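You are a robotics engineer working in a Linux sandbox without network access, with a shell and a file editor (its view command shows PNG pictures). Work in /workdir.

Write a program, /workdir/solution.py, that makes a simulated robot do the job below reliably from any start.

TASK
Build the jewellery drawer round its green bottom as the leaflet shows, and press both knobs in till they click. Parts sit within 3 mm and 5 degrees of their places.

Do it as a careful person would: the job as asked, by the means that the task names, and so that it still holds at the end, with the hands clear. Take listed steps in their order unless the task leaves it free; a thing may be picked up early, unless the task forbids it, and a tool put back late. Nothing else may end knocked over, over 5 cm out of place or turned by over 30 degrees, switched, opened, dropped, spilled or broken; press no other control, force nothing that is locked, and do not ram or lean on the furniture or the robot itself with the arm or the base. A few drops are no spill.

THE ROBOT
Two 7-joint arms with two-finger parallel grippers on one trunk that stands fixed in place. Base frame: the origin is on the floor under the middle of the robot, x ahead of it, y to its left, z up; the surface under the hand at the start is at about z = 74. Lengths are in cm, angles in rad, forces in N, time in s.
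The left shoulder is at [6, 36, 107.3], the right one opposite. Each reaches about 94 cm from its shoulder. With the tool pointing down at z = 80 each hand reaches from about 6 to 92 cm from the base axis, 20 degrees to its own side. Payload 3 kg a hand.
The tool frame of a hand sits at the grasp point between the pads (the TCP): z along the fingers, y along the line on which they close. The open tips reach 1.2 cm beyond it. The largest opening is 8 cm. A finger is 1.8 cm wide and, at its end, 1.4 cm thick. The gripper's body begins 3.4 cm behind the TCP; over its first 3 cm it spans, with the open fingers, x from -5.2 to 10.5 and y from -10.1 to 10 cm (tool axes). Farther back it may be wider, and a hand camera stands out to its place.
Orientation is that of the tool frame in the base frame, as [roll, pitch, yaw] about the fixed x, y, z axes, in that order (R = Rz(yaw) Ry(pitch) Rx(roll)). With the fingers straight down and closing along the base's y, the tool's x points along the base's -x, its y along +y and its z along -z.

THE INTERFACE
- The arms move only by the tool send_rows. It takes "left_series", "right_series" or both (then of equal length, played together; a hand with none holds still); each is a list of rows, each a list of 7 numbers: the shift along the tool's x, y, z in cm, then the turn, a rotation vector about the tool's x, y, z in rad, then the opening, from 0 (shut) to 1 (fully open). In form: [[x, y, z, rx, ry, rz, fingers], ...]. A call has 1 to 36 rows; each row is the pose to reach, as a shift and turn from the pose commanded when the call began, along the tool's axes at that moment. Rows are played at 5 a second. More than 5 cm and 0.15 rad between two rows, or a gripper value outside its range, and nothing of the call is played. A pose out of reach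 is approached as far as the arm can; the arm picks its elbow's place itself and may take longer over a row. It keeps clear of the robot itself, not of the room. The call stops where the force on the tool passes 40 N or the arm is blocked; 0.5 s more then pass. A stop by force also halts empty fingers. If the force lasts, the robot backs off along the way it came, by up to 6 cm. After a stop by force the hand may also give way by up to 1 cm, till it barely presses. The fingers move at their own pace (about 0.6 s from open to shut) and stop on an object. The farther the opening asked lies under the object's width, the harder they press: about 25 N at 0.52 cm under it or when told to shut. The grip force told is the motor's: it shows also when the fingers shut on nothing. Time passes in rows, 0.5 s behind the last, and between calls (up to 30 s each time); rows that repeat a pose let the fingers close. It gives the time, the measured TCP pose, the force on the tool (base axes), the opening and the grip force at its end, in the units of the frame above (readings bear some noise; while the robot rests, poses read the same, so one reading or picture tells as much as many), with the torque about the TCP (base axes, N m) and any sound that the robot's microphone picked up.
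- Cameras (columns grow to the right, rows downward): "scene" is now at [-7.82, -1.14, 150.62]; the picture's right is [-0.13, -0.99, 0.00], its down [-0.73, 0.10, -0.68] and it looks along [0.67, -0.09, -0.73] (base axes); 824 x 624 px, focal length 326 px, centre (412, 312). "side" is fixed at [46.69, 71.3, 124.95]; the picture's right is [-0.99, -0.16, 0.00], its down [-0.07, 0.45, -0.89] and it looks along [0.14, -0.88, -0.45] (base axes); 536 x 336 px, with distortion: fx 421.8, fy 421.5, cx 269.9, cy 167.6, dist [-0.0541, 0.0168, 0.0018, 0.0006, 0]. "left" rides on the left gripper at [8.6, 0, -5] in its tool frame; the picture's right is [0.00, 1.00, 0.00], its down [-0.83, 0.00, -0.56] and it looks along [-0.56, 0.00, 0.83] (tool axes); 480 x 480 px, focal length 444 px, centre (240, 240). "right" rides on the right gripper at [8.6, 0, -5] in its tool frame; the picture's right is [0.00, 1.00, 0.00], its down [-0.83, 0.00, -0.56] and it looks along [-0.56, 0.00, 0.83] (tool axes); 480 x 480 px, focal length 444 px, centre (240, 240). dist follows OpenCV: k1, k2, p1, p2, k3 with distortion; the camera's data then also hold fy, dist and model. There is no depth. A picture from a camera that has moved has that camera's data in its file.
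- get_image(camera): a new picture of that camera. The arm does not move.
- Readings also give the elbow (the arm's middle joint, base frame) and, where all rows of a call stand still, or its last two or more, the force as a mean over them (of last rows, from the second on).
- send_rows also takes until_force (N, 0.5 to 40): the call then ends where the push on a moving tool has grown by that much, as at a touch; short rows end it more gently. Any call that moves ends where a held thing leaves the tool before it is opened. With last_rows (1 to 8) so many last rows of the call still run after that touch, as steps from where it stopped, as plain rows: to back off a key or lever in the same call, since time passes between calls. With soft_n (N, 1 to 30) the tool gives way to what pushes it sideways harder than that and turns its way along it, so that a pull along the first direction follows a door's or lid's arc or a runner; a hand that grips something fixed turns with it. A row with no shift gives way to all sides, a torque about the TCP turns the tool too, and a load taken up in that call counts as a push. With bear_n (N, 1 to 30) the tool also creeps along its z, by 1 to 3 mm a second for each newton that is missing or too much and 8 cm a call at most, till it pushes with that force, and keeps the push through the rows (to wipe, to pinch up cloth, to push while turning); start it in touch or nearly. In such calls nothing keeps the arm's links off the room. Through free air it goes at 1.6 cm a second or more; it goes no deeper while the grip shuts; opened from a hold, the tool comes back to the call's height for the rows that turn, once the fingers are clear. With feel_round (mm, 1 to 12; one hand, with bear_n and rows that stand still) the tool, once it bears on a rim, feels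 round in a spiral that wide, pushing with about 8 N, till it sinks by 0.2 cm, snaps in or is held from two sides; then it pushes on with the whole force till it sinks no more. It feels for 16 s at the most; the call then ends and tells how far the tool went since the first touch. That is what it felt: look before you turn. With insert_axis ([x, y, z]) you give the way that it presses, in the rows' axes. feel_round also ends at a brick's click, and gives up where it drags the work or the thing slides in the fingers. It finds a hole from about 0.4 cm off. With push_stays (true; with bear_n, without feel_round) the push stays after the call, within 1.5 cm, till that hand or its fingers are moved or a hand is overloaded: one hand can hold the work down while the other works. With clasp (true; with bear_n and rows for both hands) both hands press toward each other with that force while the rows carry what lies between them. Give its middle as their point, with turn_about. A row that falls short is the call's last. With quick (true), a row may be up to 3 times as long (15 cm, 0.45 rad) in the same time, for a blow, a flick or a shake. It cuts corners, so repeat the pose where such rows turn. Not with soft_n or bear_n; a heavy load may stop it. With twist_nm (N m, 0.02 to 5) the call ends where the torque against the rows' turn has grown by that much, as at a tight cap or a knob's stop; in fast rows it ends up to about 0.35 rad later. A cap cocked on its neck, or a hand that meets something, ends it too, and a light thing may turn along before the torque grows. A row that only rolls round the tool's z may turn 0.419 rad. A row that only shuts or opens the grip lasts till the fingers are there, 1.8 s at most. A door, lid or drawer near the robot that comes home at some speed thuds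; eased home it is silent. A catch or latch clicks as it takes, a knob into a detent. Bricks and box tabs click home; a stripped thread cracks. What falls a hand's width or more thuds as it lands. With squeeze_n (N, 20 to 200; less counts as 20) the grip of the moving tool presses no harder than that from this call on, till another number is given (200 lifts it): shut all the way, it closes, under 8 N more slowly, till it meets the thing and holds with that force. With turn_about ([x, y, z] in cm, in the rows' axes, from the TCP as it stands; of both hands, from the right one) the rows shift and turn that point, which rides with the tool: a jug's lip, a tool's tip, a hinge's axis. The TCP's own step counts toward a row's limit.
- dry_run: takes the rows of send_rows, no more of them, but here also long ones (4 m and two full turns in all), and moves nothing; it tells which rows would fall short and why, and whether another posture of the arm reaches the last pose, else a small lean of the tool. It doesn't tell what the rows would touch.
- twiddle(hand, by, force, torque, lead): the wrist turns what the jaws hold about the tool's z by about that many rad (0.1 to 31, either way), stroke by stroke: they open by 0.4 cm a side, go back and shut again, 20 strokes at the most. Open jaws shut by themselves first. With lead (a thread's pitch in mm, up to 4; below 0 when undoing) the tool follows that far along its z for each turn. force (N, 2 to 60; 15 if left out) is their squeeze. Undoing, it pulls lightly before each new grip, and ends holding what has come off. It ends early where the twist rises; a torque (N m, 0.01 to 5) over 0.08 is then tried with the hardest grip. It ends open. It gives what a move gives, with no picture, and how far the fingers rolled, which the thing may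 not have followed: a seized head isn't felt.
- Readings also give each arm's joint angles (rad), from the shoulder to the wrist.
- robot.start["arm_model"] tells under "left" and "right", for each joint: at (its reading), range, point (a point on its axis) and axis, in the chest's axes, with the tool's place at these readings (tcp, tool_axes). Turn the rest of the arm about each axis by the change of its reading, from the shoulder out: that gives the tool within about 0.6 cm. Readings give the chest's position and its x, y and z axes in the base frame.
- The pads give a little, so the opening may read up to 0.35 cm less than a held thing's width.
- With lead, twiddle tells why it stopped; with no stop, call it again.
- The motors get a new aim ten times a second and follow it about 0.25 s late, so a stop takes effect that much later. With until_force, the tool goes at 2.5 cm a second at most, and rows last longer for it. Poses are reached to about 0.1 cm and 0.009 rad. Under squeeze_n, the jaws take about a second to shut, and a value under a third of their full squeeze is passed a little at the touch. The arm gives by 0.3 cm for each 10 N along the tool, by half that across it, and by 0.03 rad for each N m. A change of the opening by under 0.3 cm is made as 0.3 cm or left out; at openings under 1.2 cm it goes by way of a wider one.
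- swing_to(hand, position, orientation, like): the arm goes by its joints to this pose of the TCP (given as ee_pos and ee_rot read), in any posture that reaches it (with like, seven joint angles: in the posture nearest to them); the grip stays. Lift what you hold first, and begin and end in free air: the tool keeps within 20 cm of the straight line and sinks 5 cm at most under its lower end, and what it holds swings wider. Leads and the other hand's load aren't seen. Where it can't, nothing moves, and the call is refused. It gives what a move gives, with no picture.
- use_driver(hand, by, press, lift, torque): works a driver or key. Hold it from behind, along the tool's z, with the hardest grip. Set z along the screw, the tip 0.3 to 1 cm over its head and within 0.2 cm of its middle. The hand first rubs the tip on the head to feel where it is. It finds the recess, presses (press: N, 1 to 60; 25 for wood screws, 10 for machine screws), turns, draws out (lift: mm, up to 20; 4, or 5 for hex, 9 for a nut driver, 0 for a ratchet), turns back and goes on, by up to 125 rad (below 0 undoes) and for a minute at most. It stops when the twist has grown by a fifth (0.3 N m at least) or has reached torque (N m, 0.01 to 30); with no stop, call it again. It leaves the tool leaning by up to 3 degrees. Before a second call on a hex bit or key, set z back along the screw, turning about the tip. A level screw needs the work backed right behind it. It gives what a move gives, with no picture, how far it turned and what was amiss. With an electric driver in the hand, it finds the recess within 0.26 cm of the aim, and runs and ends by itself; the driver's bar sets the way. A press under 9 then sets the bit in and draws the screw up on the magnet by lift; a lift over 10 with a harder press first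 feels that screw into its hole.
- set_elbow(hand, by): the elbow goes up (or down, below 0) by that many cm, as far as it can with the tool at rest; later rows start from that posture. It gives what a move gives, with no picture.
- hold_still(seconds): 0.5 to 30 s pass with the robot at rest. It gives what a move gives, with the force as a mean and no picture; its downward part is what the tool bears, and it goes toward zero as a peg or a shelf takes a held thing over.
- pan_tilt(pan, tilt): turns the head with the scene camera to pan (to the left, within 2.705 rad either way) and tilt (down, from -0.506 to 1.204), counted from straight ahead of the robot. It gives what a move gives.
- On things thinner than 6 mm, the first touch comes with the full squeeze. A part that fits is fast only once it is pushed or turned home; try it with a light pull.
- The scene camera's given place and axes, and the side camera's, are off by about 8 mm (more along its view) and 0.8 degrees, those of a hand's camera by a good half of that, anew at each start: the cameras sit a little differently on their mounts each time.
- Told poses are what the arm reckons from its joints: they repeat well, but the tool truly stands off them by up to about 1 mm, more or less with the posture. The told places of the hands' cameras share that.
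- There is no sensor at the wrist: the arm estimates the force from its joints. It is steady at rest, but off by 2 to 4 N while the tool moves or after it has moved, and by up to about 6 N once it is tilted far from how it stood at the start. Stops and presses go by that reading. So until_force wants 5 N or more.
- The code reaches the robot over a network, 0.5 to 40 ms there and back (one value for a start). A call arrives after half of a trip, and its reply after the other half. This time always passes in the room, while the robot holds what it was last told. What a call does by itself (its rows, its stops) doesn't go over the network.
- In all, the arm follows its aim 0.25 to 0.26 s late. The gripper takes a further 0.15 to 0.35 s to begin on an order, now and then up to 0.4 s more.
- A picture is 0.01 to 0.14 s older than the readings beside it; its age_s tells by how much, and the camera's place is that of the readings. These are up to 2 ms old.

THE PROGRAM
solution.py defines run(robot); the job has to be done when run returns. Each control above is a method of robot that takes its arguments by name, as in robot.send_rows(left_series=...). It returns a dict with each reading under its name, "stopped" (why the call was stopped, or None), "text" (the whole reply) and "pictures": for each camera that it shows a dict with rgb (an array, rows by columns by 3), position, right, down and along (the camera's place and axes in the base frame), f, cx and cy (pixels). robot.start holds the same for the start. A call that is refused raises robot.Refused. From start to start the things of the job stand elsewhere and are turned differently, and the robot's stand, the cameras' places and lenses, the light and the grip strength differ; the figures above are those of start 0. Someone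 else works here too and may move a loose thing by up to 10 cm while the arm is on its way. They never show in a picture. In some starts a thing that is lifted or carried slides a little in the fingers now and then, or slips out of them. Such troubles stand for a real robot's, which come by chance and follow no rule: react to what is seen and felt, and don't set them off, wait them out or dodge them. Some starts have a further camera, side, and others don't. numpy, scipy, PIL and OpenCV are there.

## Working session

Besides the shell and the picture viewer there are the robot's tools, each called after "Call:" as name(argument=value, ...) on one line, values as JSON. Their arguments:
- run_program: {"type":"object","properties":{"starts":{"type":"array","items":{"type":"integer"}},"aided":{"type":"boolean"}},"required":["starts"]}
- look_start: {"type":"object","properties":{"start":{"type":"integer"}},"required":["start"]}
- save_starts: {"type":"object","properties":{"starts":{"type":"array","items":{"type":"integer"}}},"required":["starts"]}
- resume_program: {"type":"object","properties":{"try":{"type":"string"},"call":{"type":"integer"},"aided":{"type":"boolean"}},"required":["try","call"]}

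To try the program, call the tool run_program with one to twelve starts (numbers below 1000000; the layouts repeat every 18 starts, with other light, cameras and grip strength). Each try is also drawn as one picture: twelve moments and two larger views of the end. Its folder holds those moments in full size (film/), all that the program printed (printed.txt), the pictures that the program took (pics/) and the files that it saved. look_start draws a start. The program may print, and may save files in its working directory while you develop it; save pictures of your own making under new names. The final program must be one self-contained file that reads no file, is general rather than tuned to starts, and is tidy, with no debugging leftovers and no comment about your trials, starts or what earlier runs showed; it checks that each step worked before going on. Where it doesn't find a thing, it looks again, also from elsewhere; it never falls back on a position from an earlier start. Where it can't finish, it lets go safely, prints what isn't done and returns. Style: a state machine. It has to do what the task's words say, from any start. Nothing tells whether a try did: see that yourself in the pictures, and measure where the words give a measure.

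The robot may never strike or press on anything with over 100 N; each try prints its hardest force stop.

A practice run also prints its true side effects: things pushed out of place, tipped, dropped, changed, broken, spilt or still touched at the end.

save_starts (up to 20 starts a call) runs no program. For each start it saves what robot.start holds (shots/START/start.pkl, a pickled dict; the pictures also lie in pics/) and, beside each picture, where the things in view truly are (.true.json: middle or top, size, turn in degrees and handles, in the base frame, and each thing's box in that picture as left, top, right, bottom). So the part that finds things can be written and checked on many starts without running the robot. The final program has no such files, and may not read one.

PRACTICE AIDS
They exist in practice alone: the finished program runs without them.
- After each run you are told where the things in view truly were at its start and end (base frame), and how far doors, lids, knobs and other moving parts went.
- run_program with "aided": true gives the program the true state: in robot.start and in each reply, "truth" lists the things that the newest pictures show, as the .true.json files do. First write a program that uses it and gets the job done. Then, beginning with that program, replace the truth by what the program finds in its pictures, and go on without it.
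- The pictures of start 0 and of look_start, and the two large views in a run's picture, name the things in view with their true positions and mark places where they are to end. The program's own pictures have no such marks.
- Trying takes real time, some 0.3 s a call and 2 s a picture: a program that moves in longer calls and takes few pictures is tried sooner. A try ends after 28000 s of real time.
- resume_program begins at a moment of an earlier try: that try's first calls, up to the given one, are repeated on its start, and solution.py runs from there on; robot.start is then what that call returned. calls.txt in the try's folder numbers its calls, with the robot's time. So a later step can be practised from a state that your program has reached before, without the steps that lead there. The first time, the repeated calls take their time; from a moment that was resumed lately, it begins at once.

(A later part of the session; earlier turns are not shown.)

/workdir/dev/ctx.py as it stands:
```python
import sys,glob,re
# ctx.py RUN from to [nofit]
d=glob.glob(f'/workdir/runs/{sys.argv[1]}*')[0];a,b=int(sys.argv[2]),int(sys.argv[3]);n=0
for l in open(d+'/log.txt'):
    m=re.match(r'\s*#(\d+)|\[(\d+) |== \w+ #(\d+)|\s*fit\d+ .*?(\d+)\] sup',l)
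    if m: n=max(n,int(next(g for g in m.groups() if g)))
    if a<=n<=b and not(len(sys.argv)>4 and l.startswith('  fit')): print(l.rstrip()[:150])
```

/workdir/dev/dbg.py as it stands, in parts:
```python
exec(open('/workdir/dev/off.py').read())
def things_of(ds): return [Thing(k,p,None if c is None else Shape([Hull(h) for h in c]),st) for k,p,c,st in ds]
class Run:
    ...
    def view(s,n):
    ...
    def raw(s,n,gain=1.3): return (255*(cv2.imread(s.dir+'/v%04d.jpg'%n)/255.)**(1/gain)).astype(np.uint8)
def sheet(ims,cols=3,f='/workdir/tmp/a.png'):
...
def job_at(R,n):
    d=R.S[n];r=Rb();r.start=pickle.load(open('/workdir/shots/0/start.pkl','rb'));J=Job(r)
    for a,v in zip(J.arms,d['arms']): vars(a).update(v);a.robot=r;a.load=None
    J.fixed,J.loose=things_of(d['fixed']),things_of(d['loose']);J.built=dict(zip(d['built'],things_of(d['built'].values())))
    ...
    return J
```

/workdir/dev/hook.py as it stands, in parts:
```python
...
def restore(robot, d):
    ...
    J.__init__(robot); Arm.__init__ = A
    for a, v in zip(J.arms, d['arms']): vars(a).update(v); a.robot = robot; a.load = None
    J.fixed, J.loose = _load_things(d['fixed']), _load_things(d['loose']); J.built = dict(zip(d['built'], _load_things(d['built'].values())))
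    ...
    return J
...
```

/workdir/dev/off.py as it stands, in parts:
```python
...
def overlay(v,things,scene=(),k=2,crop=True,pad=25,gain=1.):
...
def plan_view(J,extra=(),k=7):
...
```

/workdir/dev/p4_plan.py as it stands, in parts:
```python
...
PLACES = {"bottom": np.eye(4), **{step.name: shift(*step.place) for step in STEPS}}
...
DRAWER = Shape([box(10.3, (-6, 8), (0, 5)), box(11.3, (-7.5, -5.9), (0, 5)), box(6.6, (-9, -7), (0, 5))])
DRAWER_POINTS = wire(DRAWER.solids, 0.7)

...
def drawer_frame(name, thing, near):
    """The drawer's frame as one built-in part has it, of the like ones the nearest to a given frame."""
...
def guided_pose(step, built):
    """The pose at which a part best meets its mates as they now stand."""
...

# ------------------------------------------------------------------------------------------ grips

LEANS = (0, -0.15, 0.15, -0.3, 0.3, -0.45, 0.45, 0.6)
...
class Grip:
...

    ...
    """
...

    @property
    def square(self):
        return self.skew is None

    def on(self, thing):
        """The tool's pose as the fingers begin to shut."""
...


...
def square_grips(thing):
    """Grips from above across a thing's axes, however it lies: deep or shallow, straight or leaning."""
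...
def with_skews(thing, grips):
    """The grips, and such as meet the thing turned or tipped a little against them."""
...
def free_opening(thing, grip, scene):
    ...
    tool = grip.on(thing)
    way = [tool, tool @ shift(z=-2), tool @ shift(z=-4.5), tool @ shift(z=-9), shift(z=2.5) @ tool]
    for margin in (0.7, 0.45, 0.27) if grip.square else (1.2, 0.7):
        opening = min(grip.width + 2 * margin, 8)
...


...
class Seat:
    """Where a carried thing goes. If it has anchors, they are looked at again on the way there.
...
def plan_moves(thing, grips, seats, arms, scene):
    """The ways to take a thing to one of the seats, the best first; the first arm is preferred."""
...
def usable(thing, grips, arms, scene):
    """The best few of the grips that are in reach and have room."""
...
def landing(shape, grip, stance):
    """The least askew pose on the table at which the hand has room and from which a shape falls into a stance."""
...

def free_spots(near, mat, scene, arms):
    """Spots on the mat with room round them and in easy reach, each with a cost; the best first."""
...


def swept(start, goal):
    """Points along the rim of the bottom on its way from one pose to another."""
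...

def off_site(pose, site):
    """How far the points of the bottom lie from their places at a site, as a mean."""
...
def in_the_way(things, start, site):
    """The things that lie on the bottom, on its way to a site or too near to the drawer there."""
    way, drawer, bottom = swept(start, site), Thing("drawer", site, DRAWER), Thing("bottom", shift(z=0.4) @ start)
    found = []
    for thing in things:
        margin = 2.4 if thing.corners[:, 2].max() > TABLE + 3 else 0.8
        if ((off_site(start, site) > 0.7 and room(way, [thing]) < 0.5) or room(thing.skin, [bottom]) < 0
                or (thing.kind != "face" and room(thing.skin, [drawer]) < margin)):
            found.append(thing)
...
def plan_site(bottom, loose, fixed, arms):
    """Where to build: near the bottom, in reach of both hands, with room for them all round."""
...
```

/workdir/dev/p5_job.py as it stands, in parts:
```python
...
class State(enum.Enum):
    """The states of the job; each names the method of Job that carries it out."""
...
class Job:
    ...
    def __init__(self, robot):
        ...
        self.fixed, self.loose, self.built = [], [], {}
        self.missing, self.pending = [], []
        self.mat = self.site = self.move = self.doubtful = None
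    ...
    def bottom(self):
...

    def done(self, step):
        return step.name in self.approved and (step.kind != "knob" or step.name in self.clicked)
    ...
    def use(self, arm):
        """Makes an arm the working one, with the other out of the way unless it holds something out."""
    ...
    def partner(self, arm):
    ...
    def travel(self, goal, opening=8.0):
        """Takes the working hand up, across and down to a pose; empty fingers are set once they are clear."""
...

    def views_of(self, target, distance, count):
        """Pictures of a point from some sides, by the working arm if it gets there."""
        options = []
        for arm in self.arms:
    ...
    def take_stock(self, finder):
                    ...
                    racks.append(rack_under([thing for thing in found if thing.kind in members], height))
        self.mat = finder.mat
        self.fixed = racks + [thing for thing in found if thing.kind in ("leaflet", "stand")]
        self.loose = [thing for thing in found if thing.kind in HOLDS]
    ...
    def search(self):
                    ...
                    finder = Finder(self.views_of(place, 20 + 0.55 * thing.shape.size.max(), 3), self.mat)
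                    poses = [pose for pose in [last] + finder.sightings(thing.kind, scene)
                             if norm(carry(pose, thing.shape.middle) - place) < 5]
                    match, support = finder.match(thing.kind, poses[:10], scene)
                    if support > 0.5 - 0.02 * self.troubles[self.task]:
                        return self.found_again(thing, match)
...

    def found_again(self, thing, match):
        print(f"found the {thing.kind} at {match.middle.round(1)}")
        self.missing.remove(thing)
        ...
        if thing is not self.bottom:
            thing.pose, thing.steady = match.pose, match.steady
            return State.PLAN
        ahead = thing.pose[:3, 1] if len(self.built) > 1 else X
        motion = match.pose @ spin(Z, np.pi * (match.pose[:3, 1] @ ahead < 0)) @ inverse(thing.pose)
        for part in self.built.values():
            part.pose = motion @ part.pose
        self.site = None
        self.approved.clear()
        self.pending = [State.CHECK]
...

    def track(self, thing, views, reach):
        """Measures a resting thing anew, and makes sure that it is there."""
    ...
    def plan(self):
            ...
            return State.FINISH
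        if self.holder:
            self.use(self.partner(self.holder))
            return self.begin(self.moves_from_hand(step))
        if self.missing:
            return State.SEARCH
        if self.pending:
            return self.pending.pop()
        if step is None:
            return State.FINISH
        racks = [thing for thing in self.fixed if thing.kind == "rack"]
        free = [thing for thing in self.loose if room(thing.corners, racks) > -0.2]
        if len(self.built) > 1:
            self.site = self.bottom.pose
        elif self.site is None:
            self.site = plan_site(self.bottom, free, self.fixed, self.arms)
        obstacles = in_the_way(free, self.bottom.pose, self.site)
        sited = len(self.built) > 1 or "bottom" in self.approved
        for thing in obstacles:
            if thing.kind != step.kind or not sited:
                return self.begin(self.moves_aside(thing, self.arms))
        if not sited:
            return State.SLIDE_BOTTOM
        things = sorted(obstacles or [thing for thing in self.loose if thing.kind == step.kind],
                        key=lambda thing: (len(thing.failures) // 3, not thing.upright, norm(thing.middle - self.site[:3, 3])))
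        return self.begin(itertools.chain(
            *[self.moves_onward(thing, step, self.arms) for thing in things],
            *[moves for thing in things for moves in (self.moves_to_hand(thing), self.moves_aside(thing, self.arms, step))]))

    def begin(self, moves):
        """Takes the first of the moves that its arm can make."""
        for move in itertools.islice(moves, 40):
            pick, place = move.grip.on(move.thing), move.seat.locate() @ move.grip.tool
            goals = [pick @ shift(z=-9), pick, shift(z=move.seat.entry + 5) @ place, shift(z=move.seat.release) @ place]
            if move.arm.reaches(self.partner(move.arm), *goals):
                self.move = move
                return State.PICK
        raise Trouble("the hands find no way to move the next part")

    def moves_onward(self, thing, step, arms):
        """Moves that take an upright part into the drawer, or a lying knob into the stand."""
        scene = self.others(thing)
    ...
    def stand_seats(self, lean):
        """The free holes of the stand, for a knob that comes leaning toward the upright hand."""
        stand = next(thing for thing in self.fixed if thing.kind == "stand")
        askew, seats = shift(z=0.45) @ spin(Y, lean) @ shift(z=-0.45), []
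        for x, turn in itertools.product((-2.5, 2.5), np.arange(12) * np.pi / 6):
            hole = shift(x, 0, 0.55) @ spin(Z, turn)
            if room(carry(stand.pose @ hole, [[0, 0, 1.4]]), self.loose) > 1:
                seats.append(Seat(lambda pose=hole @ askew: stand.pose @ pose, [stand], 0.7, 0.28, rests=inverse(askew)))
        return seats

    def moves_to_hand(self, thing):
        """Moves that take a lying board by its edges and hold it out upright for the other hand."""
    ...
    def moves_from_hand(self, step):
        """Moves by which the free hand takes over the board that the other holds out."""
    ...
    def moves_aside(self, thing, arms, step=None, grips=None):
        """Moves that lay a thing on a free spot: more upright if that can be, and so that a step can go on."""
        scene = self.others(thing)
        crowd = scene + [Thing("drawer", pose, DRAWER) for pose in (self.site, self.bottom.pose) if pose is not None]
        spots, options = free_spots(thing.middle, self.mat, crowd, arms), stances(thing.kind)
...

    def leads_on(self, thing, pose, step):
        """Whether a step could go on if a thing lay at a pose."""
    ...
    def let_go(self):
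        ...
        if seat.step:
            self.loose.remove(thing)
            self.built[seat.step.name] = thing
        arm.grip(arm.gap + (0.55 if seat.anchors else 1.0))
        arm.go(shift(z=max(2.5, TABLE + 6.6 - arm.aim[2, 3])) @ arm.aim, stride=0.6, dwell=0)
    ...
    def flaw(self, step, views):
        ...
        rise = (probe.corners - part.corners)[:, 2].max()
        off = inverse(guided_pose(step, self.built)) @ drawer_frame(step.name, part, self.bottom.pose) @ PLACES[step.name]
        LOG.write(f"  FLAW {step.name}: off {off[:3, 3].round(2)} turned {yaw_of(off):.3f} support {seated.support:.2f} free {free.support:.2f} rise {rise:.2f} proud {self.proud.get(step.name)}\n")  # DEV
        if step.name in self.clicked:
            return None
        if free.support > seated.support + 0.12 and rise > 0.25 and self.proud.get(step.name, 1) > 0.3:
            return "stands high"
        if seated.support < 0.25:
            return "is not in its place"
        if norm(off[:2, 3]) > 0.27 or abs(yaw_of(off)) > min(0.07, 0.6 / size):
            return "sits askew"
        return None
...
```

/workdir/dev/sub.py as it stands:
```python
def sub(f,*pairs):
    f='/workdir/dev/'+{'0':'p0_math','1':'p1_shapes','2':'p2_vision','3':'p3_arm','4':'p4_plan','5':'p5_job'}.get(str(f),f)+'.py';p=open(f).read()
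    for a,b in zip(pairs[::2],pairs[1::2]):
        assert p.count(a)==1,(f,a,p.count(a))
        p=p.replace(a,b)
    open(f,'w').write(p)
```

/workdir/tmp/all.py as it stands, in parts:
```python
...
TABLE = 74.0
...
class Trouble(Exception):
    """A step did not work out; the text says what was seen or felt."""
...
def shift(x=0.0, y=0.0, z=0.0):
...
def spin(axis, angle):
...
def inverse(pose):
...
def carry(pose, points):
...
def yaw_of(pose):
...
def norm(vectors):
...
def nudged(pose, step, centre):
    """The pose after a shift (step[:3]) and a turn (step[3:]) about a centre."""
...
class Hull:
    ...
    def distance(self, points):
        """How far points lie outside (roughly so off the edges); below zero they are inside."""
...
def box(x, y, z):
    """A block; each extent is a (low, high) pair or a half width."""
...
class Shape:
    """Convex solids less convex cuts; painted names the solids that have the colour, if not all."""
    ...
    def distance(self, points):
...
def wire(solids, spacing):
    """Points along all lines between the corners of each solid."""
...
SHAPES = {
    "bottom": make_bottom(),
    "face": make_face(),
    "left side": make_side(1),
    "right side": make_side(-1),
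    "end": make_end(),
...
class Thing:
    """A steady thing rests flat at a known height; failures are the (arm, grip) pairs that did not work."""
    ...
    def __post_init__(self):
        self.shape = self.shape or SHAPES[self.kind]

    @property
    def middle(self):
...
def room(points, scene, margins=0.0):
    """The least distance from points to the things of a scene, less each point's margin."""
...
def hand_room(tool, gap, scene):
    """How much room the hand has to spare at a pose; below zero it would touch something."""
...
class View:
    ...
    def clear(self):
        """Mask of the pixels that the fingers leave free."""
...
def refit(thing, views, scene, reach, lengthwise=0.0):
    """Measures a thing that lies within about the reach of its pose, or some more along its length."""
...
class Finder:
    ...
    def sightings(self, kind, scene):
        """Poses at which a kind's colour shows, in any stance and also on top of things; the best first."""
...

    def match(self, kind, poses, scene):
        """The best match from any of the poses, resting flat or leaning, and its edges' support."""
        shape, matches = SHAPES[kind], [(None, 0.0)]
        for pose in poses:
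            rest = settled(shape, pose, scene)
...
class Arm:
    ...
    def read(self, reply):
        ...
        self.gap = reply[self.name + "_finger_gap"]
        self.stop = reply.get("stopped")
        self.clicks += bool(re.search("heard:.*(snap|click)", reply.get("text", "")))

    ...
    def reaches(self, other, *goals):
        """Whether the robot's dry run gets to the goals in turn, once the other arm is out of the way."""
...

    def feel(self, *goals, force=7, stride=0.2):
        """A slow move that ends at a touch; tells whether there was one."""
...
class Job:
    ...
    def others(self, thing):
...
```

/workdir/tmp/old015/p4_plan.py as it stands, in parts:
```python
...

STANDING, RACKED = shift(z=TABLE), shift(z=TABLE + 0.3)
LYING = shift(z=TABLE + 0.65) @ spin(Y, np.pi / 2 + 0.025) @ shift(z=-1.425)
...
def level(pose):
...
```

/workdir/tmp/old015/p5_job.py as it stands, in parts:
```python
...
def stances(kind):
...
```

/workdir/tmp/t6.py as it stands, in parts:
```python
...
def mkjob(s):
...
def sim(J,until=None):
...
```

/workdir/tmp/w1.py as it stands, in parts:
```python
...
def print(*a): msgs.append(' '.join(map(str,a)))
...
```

View /workdir/tmp/a.png

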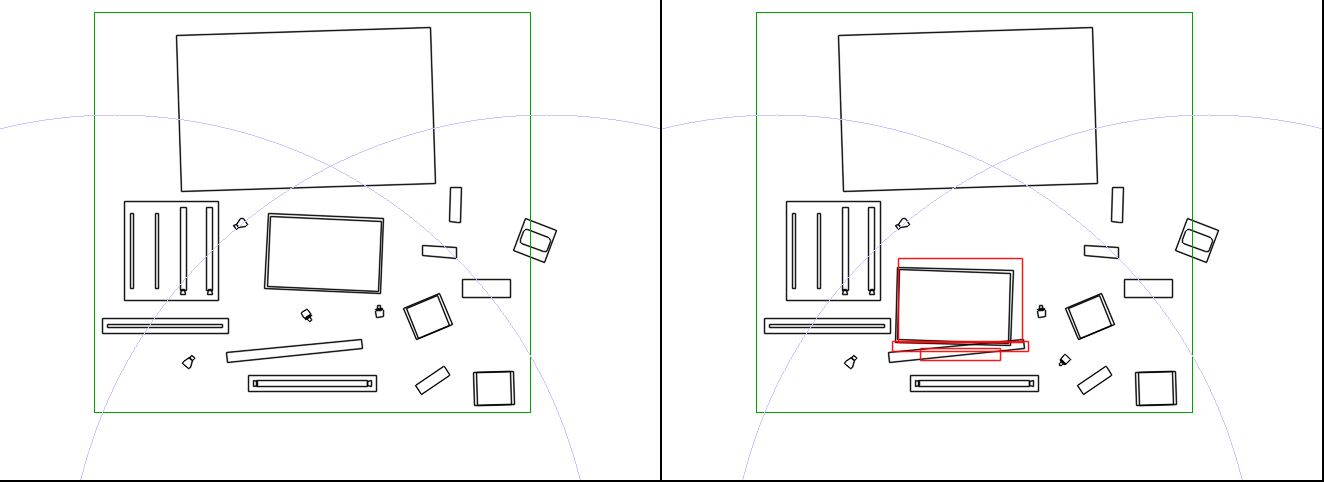

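```bash
cd /workdir && cat > tmp/e.py <<'E'
import sys,re;sys.path.insert(0,'/workdir/dev')
from sub import sub
p=open('dev/p4_plan.py').read();a=p.index('def free_spots(');b=p.index('def swept(')
sub(4,p[a:b],'''def free_places(thing, stance, mat, scene, arms):
    """Shifts and turns that lay a thing on the mat with room round it and in easy reach, each with a cost."""
    corner, cell = np.array([16.0, -68.0]), 0.5
    cells = np.insert(np.indices((176, 272)).transpose(1, 2, 0) * cell + corner, 2, TABLE + 0.3, axis=2)
    spare = np.min([other.distance(cells) for other in scene] + [1 - mat.distance(cells)], axis=0)
    spots = np.mgrid[32:86:2.0, -52:53:2.0].reshape(2, -1).T
    nearest = np.min([norm(spots - arm.shoulder[:2]) for arm in arms], axis=0)
    effort = 0.15 * norm(spots - thing.middle[:2]) + 0.5 * np.maximum(abs(nearest - 54) - 10, 0)
    places = []
    for turn in np.arange(8) * np.pi / 4:
        outline = np.unique(np.rint(carry(spin(Z, turn) @ stance, thing.shape.skin)[:, :2] / cell), axis=0)
        least = spare[tuple(((spots[:, None] - corner) / cell + outline).astype(int).T)].min(0)
        costs = effort - 2 * np.minimum(least, 4) - 0.5 * np.minimum(least, 6)
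        places += [(costs[k], shift(*spots[k]) @ spin(Z, turn)) for k in np.argsort(costs + 99 * (least < 1.2))[:40]
                   if least[k] >= 1.2]
    return places


''','''    way, drawer, bottom = swept(start, site), Thing("drawer", site, DRAWER), Thing("bottom", shift(z=0.4) @ start)
''','''    way, drawer, felt = swept(start, site), Thing("drawer", site, DRAWER), Thing("bottom", shift(z=0.25) @ start)
''','''        if ((off_site(start, site) > 0.7 and room(way, [thing]) < 0.5) or room(thing.skin, [bottom]) < 0
''','''        snug = min(room(carry(start, SHAPES["bottom"].skin), [thing]) - 0.05, 0.5)
        if ((off_site(start, site) > 0.7 and room(way, [thing]) < snug) or room(thing.skin, [felt]) < -0.15
''','''DRAWER_POINTS = wire''','''BUILDING_SITE = Shape([box(12.7, (-10.4, 9.4), (0, 5))])
DRAWER_POINTS = wire''',
'''    way = [tool, tool @ shift(z=-2), tool @ shift(z=-4.5), tool @ shift(z=-9), shift(z=2.5) @ tool]
''','''    if hand_room(tool, grip.width + 0.3, scene) < -0.1:
        return None
    way = [tool, tool @ shift(z=-2), tool @ shift(z=-4.5), tool @ shift(z=-9), shift(z=2.5) @ tool]
''','''# ------------------------------------------------------------------------------------------ grips
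''','''def misfit(step, part, built):
    """How far a part lies off its place, as a share of what will do; a roll is shoved home by the next."""
    frame = drawer_frame(step.name, part, built["bottom"].pose)
    off = inverse(guided_pose(step, built)) @ frame @ PLACES[step.name]
    return max(norm(off[:2, 3]) / (0.6 if step.kind == "roll" else 0.27),
               abs(yaw_of(off)) / min(0.08, 0.6 / part.shape.size.max()))


# ------------------------------------------------------------------------------------------ grips
''')
sub(2,'''    def match(self, kind, poses, scene):
        """The best match from any of the poses, resting flat or leaning, and its edges' support."""
        shape, matches = SHAPES[kind], [(None, 0.0)]
''','''    def match(self, kind, poses, berths, scene):
        """The best match and its edges' support: right in one of the berths, or let down from one of the poses."""
        shape, matches = SHAPES[kind], [(None, 0.0)]
        for berth in berths:
            thing = Thing(kind, berth)
            matches.append((thing, refit(thing, self.views, scene, 0.15).support + 0.05))
''')
sub(3,'''        self.stop = reply.get("stopped")
''','''        self.joints, self.stop = reply[self.name + "_joint angles"], reply.get("stopped")
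''','''    def feel(self,''','''    def untwist(self):
        """Swings the arm into its plain posture, at its place of rest."""
        angles = Rotation.from_matrix(self.rest[:3, :3]).as_euler("xyz")
        plain = [0.3 * self.side, -0.1, 0.0, 2.3, 0.0, 1.0, 0.3 * self.side]
        self.read(self.robot.swing_to(hand=self.name, position=self.rest[:3, 3].tolist(),
                                      orientation=angles.tolist(), like=plain))
        self.aim = self.pose if self.stop else self.rest

    def feel(self,''')
p=open('dev/p5_job.py').read();a=p.index('        if self.holder:\n            self.use(self.partner');b=p.index('    def moves_onward')
c=p.index('        crowd = scene + [Thing("drawer"');d=p.index('    def leads_on')
sub(5,p[a:b],'''        if self.holder:
            self.use(self.partner(self.holder))
            return self.begin(self.moves_from_hand(step))
        self.untwist()
        if self.missing:
            return State.SEARCH
        if self.pending:
            return self.pending.pop()
        if step is None:
            return State.FINISH
        racks = [thing for thing in self.fixed if thing.kind == "rack"]
        free = [thing for thing in self.loose if room(thing.corners, racks) > -0.2]
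        if len(self.built) == 1 and "bottom" not in self.approved:
            return self.clear_site(free)
        self.site = self.bottom.pose
        obstacles = in_the_way(free, self.site, self.site)
        things = sorted((thing for thing in self.loose if thing.kind == step.kind), key=lambda thing: (
            len(thing.failures) // 3, thing not in obstacles, not thing.upright, norm(thing.middle - self.site[:3, 3])))
        return self.begin(itertools.chain(
            *[self.moves_aside(thing, self.arms) for thing in obstacles if thing not in things],
            *[self.moves_onward(thing, step, self.arms) for thing in things],
            *[self.moves_to_hand(thing) for thing in things],
            *[self.moves_aside(thing, self.arms, step) for thing in things]))

    def clear_site(self, free):
        """Chooses the site and takes away what is in the way; if that cannot be done, it chooses another."""
        if self.site is None:
            movable = [thing for thing in free if thing not in self.stuck]
            self.site = plan_site(self.bottom, movable, self.fixed + self.stuck, self.arms)
        obstacles = in_the_way(free, self.bottom.pose, self.site)
        if not obstacles:
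            return State.SLIDE_BOTTOM
        try:
            return self.begin(itertools.chain(*[self.moves_aside(thing, self.arms) for thing in obstacles]))
        except Trouble:
            self.site, self.stuck = None, self.stuck + obstacles
            return State.PLAN

    def begin(self, moves):
        """Takes the first of the moves that its arm can make."""
        for move in itertools.islice(moves, 60):
            pick, place = move.grip.on(move.thing), move.seat.locate() @ move.grip.tool
            goals = [pick @ shift(z=-9), pick, shift(z=move.seat.entry + 5) @ place, shift(z=move.seat.release) @ place]
            if move.arm.reaches(self.partner(move.arm), *goals):
                self.move = move
                return State.PICK
        raise Trouble("the hands find no way to move the next part")

''',p[c:d],'''        crowd = scene + [Thing("site", pose, BUILDING_SITE) for pose in (self.site, self.bottom.pose) if pose is not None]
        options = stances(thing.kind)
        present = max(options, key=lambda stance: stance[2, :3] @ thing.pose[2, :3])
        for stance in [stance for stance in options if stance[2, 2] > present[2, 2] + 0.3] + [present]:
            places = free_places(thing, stance, self.mat, crowd, arms)
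            landed = [replace(grip, landing=landing(thing.shape, grip, stance)) for grip in grips or square_grips(thing)]
            landed = [grip for grip in landed if grip.landing is not None]
            for grip in usable(thing, landed if grips else with_skews(thing, landed), arms, scene):
                seats = [Seat(lambda pose=place @ grip.landing: pose, rests=inverse(grip.landing) @ stance, cost=cost)
                         for cost, place in places]
                moves = itertools.islice(plan_moves(thing, [grip], seats, arms, scene), 60)
                yield from itertools.islice((move for move in moves if not step or stance is not options[0]
                                             or self.leads_on(thing, move.seat.locate() @ move.seat.rests, step)), 5)

''','self.missing, self.pending = [], []','self.missing, self.stuck, self.pending = [], [], []',
'''    def views_of(self, target, distance, count):
        """Pictures of a point from some sides, by the working arm if it gets there."""
''','''    def untwist(self):
        """Sets an arm right whose elbow has wandered far to one side."""
        for arm in list(self.arms):
            if abs(arm.joints[2]) > 1.0 and not arm.load:
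                self.travel(self.use(arm).rest)
                arm.untwist()

    def views_of(self, target, distance, count):
        """Pictures of a point from some sides, by the working arm if it gets there."""
        self.untwist()
''','''                    poses = [pose for pose in [last] + finder.sightings(thing.kind, scene)
                             if norm(carry(pose, thing.shape.middle) - place) < 5]
                    match, support = finder.match(thing.kind, poses[:10], scene)
''','''                    poses, berths = ([pose for pose in group if norm(carry(pose, thing.shape.middle) - place) < 5]
                                     for group in ([last] + finder.sightings(thing.kind, scene), self.berths(thing)))
                    match, support = finder.match(thing.kind, poses[:10], berths, scene)
''','''    def found_again(self, thing, match):
''','''    def berths(self, thing):
        """The places that are made for a thing: in its rack, in the stand and in the drawer."""
        poses = [thing.home]
        if thing.kind == "knob":
            poses += [self.stand.pose @ hole for hole in HOLES]
        if self.step and self.step.kind == thing.kind:
            poses.append(guided_pose(self.step, self.built))
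        return poses

    def found_again(self, thing, match):
        """Takes note of where a thing is; one that has come to rest in its seat counts as built in."""
''','''            thing.pose, thing.steady = match.pose, match.steady
            return State.PLAN
''','''            thing.pose, thing.steady = match.pose, match.steady
            step = self.step
            if (step and step.kind == thing.kind and thing.upright and misfit(step, thing, self.built) < 0.9
                    and abs(thing.pose[2, 3] - TABLE - step.place[2]) < 0.3):
                self.build_in(step, thing)
                return State.CHECK
            return State.PLAN
''','''    def track(self, thing, views, reach):''','''    def build_in(self, step, thing):
        self.loose.remove(thing)
        self.built[step.name] = thing
        thing.pose, thing.steady = shift(z=TABLE + step.place[2] - thing.pose[2, 3]) @ level(thing.pose), True

    def track(self, thing, views, reach):''','''            self.loose.remove(thing)
            self.built[seat.step.name] = thing
''','''            self.build_in(seat.step, thing)
''','''        stand = next(thing for thing in self.fixed if thing.kind == "stand")
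        askew, seats = shift(z=0.45) @ spin(Y, lean) @ shift(z=-0.45), []
        for x, turn in itertools.product((-2.5, 2.5), np.arange(12) * np.pi / 6):
            hole = shift(x, 0, 0.55) @ spin(Z, turn)
            if room(carry(stand.pose @ hole, [[0, 0, 1.4]]), self.loose) > 1:
                seats.append(Seat(lambda pose=hole @ askew: stand.pose @ pose, [stand], 0.7, 0.28, rests=inverse(askew)))
        return seats
''','''        stand, askew = self.stand, shift(z=0.45) @ spin(Y, lean) @ shift(z=-0.45)
        return [Seat(lambda pose=hole @ spin(Z, turn) @ askew: stand.pose @ pose, [stand], 0.7, 0.28, rests=inverse(askew))
                for hole in HOLES if room(carry(stand.pose @ hole, [[0, 0, 1.4]]), self.loose) > 1
                for turn in np.arange(12) * np.pi / 6]
''','''    def done(self, step):''','''    @property
    def stand(self):
        return next(thing for thing in self.fixed if thing.kind == "stand")

    def done(self, step):''',
'''        off = inverse(guided_pose(step, self.built)) @ drawer_frame(step.name, part, self.bottom.pose) @ PLACES[step.name]
''','''        off = inverse(guided_pose(step, self.built)) @ drawer_frame(step.name, part, self.bottom.pose) @ PLACES[step.name]  # DEV
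''','''        if step.name in self.clicked:
            return None
''','''        if step.name in self.clicked:
            return None
        if step.kind == "knob" and step.name not in self.proud:
            return "stands high"
''','''        if norm(off[:2, 3]) > 0.27 or abs(yaw_of(off)) > min(0.07, 0.6 / size):
''','''        if misfit(step, part, self.built) > 1:
''')
sub(1,'''        self.shape = self.shape or SHAPES[self.kind]
''','''        self.shape, self.home = self.shape or SHAPES[self.kind], self.pose
''','''STANDING, RACKED =''','''HOLES = [shift(x, 0, 0.55) for x in (-2.5, 2.5)]  # where a knob sits in the stand
STANDING, RACKED =''')
sub(5,'''        self.mat = finder.mat
''','''        for thing in found:
            thing.home = thing.pose
        self.mat = finder.mat
''')
sub('hook',"a.robot = robot; a.load = None","a.robot = robot; a.load = None; a.joints = robot.start[a.name + '_joint angles']")
sub('dbg',"a.robot=r;a.load=None","a.robot=r;a.load=None;a.joints=[0]*7")
E
python3 tmp/e.py; cat > tmp/q.py <<'E'
exec(open('/workdir/tmp/t6.py').read().split("if __name__")[0]);exec(open('/workdir/dev/dbg.py').read().split('\n',1)[1])
R=Run('018_start41');J=job_at(R,108);J.site=None;J.travel=lambda *a:None;t=time.time()
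print(*sim(J),time.time()-t)
J=job_at(R,108);J.travel=lambda *a:None;f=[t for t in J.loose if t.kind=='face'][0];t=time.time();J.site=J.bottom.pose
m=next(J.moves_aside(f,J.arms));print(m.seat.locate()[:3,3],yaw_of(m.seat.locate()),time.time()-t)
E
export OMP_NUM_THREADS=1 OPENBLAS_NUM_THREADS=1; python3 tmp/q.py & python3 tmp/t6.py 0 19 20 22 24 25 28 29 31 33; wait
```

```text
2.3603439331054688e-05
[68.022 -5.89  74.   ] -1.5707963267948968 0.46051526069641113
0 4s SITE [-7. 11.] -21->-88 (4) Lface Lleft s Rright Rend Rlong d Lshort Lshort Rroll Rroll Rroll R*pillow40s Rpillow Rcover26 Rcover R+knob49 Rknob R+knob29 Rknob Rpull Lpull
19 5s R*cover SITE [-2. -4.] -92->-90 (1) Rface Lleft s Lright Lend Llong d Lshort Lshort Lroll Rroll Rroll Rpillow Rcover Rcover R+knob23 Rknob R*knob14 R+knob37 Rknob Lpull L*pull Lpull
20 3s SITE [-7.  1.] -92->-92 (1) Lface Lleft s Lright Rend Llong d Lshort Lshort Rroll Rroll17 Rroll R*pillow14 Rpillow Rcover Rcover R+knob23 Rknob R+knob49 Rknob Rpull Rpull
22 4s R*pull SITE [-2.  0.] -89->-89 (1) Rface Lleft s Lright Lend Llong d Lshort Lshort Lroll Lroll Rroll Rpillow Rcover Rcover R+knob29 Rknob R*knob R+knob49 Rknob Lpull Lpull
24 4s SITE [-3.  3.] -80->-90 (1) Lface Lleft s Lright Rend Rlong d Lshort Lshort Rroll Rroll Rroll Rpillow17 Rcover R*cover Rcover R+knob49 Rknob R*knob R+knob29 Rknob L*pull14 Lpull17 Rpull34
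25 4s L*roll SITE [-4.  1.] -84->-91 (1) Lface Lleft s Rright Rend Rlong d Rshort Lshort Rroll Rroll Rroll Rpillow Rcover Rcover R+knob37 Rknob L*knob R+knob37 Rknob Lpull Lpull
28 3s SITE [-7. -5.] -91->-91 (1) L*knob14 Lface Lleft s Lright Lend Llong d Lshort Lshort Rroll Rroll Rroll17 Rpillow Rcover34 Rcover R+knob49 Rknob R+knob49 Rknob Rpull Rpull
29 4s R*knob14 SITE [-2.  1.] -95->-95 (1) Rface26 Lleft s Lright Rend Rlong d Lshort Lshort Rroll Rroll Rroll Rpillow Rcover Rcover R+knob37 Rknob R*knob L+knob29 Rknob Rpull Lpull
31 3s SITE [-4.  5.] -96->-96 (1) Lface Lleft s Lright Lend Llong d Lshort Lshort Rroll Rroll17 Rroll Rpillow Lcover Rcover9 R+knob49 Rknob L*knob R+knob29 Rknob Rpull Rpull
33 6s L*knob SITE [0. 0.] -91->-91 (0) Lface Lleft s Rright Rend Rlong d Lshort Lshort Rroll Rroll R*roll31s Rroll R*pillow Rpillow Rcover Rcover R*knob6s R+knob29 Rknob R*knob R+knob37 Rknob Rpull Rpull
```

```bash
cd /workdir && cat > tmp/mc.py <<'E'
exec(open('/workdir/tmp/t6.py').read().split("if __name__")[0]);exec(open('/workdir/dev/dbg.py').read().split('\n',1)[1])
def first_job(s):
    if s<37: return mkjob(s)
    R=Run('018_start%d'%s);J=job_at(R,46);J.travel=lambda *a:None;return J
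_sim=sim
def sim(J):
    L=[]
    for k in range(4):
        n=J.rounds.total();L+=_sim(J)
        if not J.step or (L and L[-1].startswith(('TROUBLE','GAVE'))): break
    return L
if 'mc' in sys.argv[0]:
 rng=np.random.default_rng(int(sys.argv[1]))
 for it in range(int(sys.argv[2])):
    s=rng.choice([0,19,20,22,24,25,28,29,31,33,39,41,44,45]);J=first_job(s);b=J.bottom;p0=b.pose
    for k in range(200):
        a=rng.uniform(0,6.3);r=rng.uniform(4,10);b.pose=nudged(p0,np.r_[r*np.cos(a),r*np.sin(a),0,0,0,rng.uniform(-.25,.25)],p0[:3,3])
        if room(wire(b.shape.solids,.5)@b.pose[:3,:3].T+b.pose[:3,3],J.others(b))>0.05: break
    else: continue
    t=time.time();d=(b.pose-p0)[:2,3];L=sim(J)
    print(s,d.round(),'%.0fs'%(time.time()-t),*[l for l in L if '*' in l or len(l)>12 or 'GAVE' in l],'' if not J.step else 'FAILED',flush=True)
E
export OMP_NUM_THREADS=1 OPENBLAS_NUM_THREADS=1; (timeout 500 python3 tmp/mc.py 1 30 > tmp/o1.txt 2>&1 & timeout 500 python3 tmp/mc.py 2 30 > tmp/o2.txt 2>&1; wait); cat tmp/o1.txt tmp/o2.txt | wc -l; grep -h "FAILED\|Error" tmp/o1.txt tmp/o2.txt | cut -c1-200; cat tmp/o1.txt tmp/o2.txt | grep -c "\*face"; cat tmp/o1.txt tmp/o2.txt | grep -o " [0-9]*s " | sort -n | tail -2
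```

```text
60
41 [-7.  2.] 13s FAILED
31 [ 5. -2.] 12s FAILED
41 [-7.  4.] 11s FAILED
0
 12s 
 13s 
```

```bash
cd /workdir && cat > tmp/q.py <<'E'
exec(open('/workdir/tmp/mc.py').read().split("if 'mc'")[0])
ims=[]
for seed in (1,2):
 rng=np.random.default_rng(seed)
 for it in range(30):
    s=rng.choice([0,19,20,22,24,25,28,29,31,33,39,41,44,45]);J=first_job(s);b=J.bottom;p0=b.pose
    for k in range(200):
        a=rng.uniform(0,6.3);r=rng.uniform(4,10);b.pose=nudged(p0,np.r_[r*np.cos(a),r*np.sin(a),0,0,0,rng.uniform(-.25,.25)],p0[:3,3])
        if room(wire(b.shape.solids,.5)@b.pose[:3,:3].T+b.pose[:3,3],J.others(b))>0.05: break
    else: continue
    d=(b.pose-p0)[:2,3].round()
    if (s,*d) in((41,-7,2),(31,5,-2),(41,-7,4)):
        site=plan_site(b,[t for t in J.loose if t.kind not in('end','left side','right side','long divider','short divider')],J.fixed,J.arms);ims.append(plan_view(J,[Thing('d',site,DRAWER)],k=5))
        L=sim(J);print(s,d,L,[t.kind for t in J.stuck],[t.kind for t in in_the_way(J.loose,b.pose,site)])
sheet(ims,3)
E
python3 tmp/q.py
```

```text
41 [-7.  2.] [] ['knob', 'knob', 'knob', 'knob'] ['knob']
31 [ 5. -2.] [] ['knob', 'knob', 'knob', 'knob'] ['knob']
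41 [-7.  4.] [] ['knob', 'knob', 'knob', 'knob'] ['knob']
```

View /workdir/tmp/a.png

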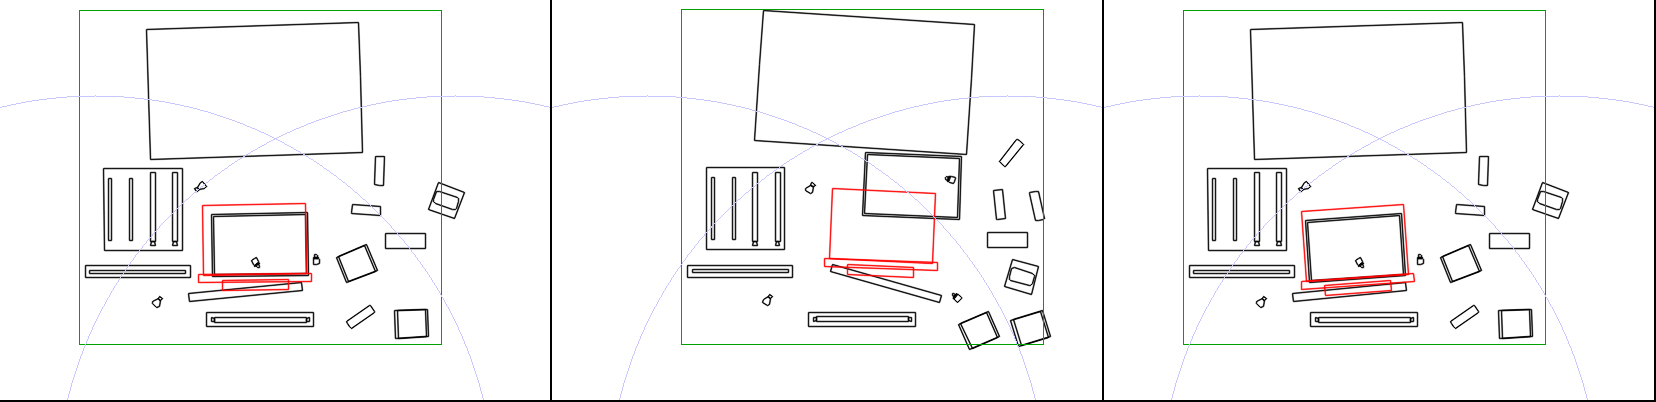

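```bash
cd /workdir && cat > tmp/e.py <<'E'
import sys,re;sys.path.insert(0,'/workdir/dev')
from sub import sub
sub(5,'''            self.site, self.stuck = None, self.stuck + obstacles
            return State.PLAN
''','''            self.site, self.stuck = None, self.stuck + obstacles
            raise
''','''        self.pending = [State.CHECK]
        return State.PLAN
''','''        self.pending = [State.CHECK, State.REVIEW]
        return State.PLAN
''','''            thing.failures.clear()
''','''            thing.failures.clear()
            self.stuck.clear()
''')
E
python3 tmp/e.py; grep -n "^\[" runs/018_start45/log.txt | cut -c1-120 | sed -n 1,30p; cat > tmp/q.py <<'E'
exec(open('/workdir/dev/dbg.py').read())
R=Run('018_start45')
print([(n,d['state']) for n,d in R.S.items() if n>600])
print([(n,[(t['centre'],t['tilt']) for t in d['truth'] if 'knob' in t['name']]) for n,d in R.V.items() if 600<n<720 and any('knob' in t['name'] for t in d['truth'])][:6])
ns=[n for n in R.V if 616<n<700];print(ns)
sheet([cv2.resize(R.raw(n),None,fx=.7,fy=.7) for n in ns[:10]],5)
E
python3 tmp/q.py
```

```text
902:[501 t631] pick: the cover is not free for the fingers
912:[520 t651] found the cover at [ 44.6 -33.7  74.5]
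1078:[607 t764] the knob has moved 0.78 cm in the fingers
1098:[617 t777] pick: the knob is not where it was
1153:[727 t924] search: the knob is not in sight
1205:[822 t1042] search: no camera gets a view of the place
1253:[918 t1167] found the knob at [41.4 -9.2 74.4]
2138:[1755 t1767] Not done: front knob, back knob, left pull, right pull
2139:[1755 t1767] calls 1755 cpu 209
[(613, 'plan'), (617, 'search'), (727, 'search'), (822, 'search'), (918, 'check'), (924, 'plan'), (949, 'plan'), (996, 'plan'), (1043, 'plan'), (1090, 'plan'), (1137, 'plan'), (1184, 'plan'), (1231, 'plan'), (1278, 'plan'), (1325, 'plan'), (1372, 'plan'), (1419, 'plan'), (1467, 'plan'), (1514, 'plan'), (1561, 'plan'), (1609, 'plan'), (1656, 'plan'), (1703, 'plan'), (1750, 'plan')]
[]
[617, 622, 624, 626, 631, 633, 635, 640, 642, 644, 650, 652, 654, 656, 658, 660, 662, 664, 666, 668, 671, 673, 675, 677, 679, 681, 683, 685, 687, 689, 695, 697, 699]
```

View /workdir/tmp/a.png

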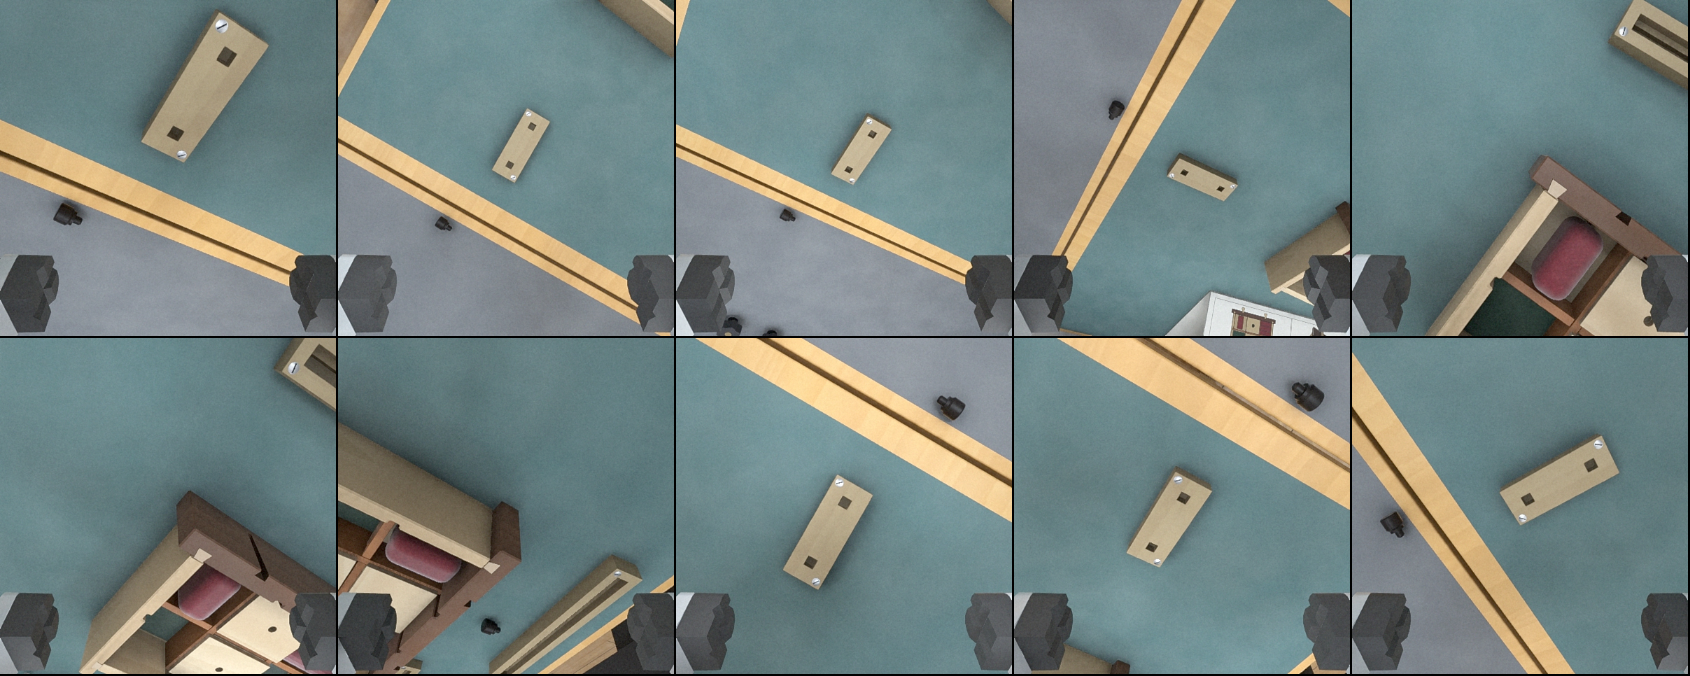

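```bash
cd /workdir && python3 dev/ctx.py 018_start45 924 1000 | grep -v " dry " | cut -c1-130 | head -30; cat > tmp/q.py <<'E'
exec(open('/workdir/dev/dbg.py').read())
R=Run('018_start45')
J=job_at(R,924);k=[t for t in J.loose if t.kind=='knob'];print([(t.middle,t.steady,t.pose[2,2]) for t in k])
ns=[n for n in R.V if 905<n<=918];print(ns)
ims=[overlay(R.view(n),k,J.scene,k=1,crop=False,gain=1.5) for n in ns[-2:]]
import json
ims.append(cv2.resize(cv2.imread('/workdir/shots/9/pics/000_scene.png')[150:480,330:760],None,fx=1.45,fy=1.45))
sheet(ims,3)
E
python3 tmp/q.py
```

```text
  fit588 14 [922, 924] sup 0.65/0.63 n 3901 [-0.09  0.03 -0.14] [-0.    -0.    -0.002]
  fit589 face [922, 924] sup 0.67/0.66 n 585 [-0.   -0.02 -0.01] [ 0.    -0.     0.003]
  fit590 left side [922, 924] sup 0.72/0.61 n 348 [ 0.02  0.02 -0.01] [ 0.   -0.    0.01]
  fit591 right side [922, 924] sup 0.73/0.57 n 359 [ 0.01  0.   -0.03] [-0.    -0.     0.001]
  fit592 end [922, 924] sup 0.79/0.67 n 495 [-0.02  0.01  0.05] [-0.     0.    -0.001]
  fit593 roll [922, 924] sup 0.70/0.64 n 173 [0.06 0.   0.02] [-0.     0.    -0.001]
  fit594 roll [922, 924] sup 0.73/0.64 n 184 [0.05 0.01 0.03] [-0.    -0.    -0.001]
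  fit595 roll [922, 924] sup 0.65/0.58 n 129 [0.   0.02 0.  ] [-0.     0.     0.003]
  fit596 pillow [922, 924] sup 0.51/0.44 n 288 [-0.09  0.01 -0.01] [-0. -0. -0.]
  fit597 cover [922, 924] sup 0.85/0.79 n 270 [-0.01  0.01  0.01] [ 0. -0. -0.]
  fit598 cover [922, 924] sup 0.74/0.69 n 396 [-0.01 -0.01  0.01] [-0. -0. -0.]
== plan #924
== pick #925 ('knob', 'right', None, 'lean 0.00', 'width 1.3 open 2.7', '')
  #926 t1184 r n7  p[41.78 -9.1  84.  ] F[ 1. -1.  1.] gap7.99   FLIP [2.48, -0.56, -1.953, 2.498, -0.96, 0.653, 1.353]
  fit599 knob [927] sup 0.83/0.80 n 113 [-0.14  0.03 -0.1 ] [ 0.     0.    -0.006]
  #928 t1187 r n8  p[41.67 -9.06 78.23] F[0. 1. 1.] gap2.65   FLIP [2.651, -0.693, -2.171, 2.44, -1.173, 0.614, 1.499]
  fit600 knob [927, 929] sup 0.79/0.74 n 233 [ 0.06 -0.   -0.22] [0.    0.    0.001]
  #930 t1188 r n3  p[41.76 -9.08 77.25] F[-0.  1.  0.] gap2.65   FLIP [2.635, -0.756, -2.164, 2.421, -1.246, 0.649, 1.538]
  #931 t1189 r n2  p[41.68 -9.12 77.24] F[-0.  1. -0.] gap2.65   FLIP [2.632, -0.756, -2.162, 2.424, -1.248, 0.649, 1.531]
  #932 t1190 r n2  p[41.58 -9.15 77.24] F[-0.  1. -0.] gap2.65   FLIP [2.627, -0.756, -2.162, 2.429, -1.258, 0.639, 1.525]
  #933 t1192 r n9 until=8 p[41.67 -9.17 75.23] F[0. 1. 1.] gap2.65 stopped in row 9: TOUCH  FLIP [2.63, -0.845, -2.183, 2.396, -1.
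  #934 t1194 r n6 squee=60 p[41.66 -9.17 75.28] F[-0.  1.  2.] gap1.27   FLIP [2.628, -0.845, -2.182, 2.398, -1.356, 0.675, 1.574]
  fit601 knob [935] sup 0.78/0.46 n 92 [-0.16 -0.04 -0.09] [ 0.     0.001 -0.   ]
  fit602 knob [935] sup 0.81/0.52 n 103 [-0.08 -0.   -0.05] [0.001 0.027 0.   ]
  fit603 knob [935] sup 0.81/0.52 n 102 [-0.03 -0.    0.02] [0.    0.006 0.   ]
  #936 t1195 r n4  p[41.65 -9.15 76.42] F[ 1.  0. -0.] gap1.27   FLIP [2.604, -0.822, -2.147, 2.412, -1.325, 0.684, 1.557]
== set_down #936
  #937 t1197 r n4  p[41.65 -9.2  82.29] F[ 0.  1. -1.] gap1.27   FLIP [2.447, -0.723, -1.943, 2.475, -1.15, 0.738, 1.454]
  #938 t1201 r n20  p[41.79 -2.86 82.34] F[ 1. -0. -1.] gap1.27   FLIP [2.546, -1.023, -1.861, 2.321, -1.311, 1.004, -0.785]
  #939 t1203 r n7  p[41.79 -2.87 77.3 ] F[-0. -0.  0.] gap1.27   FLIP [2.623, -1.08, -1.99, 2.283, -1.419, 0.948, -0.745]
[(array([41.364, -9.184, 74.436]), np.False_, np.float64(-0.10493419445674283)), (array([41.412, -9.205, 74.662]), True, np.float64(-0.024997393603441168))]
[906, 908, 914, 916, 918]
```

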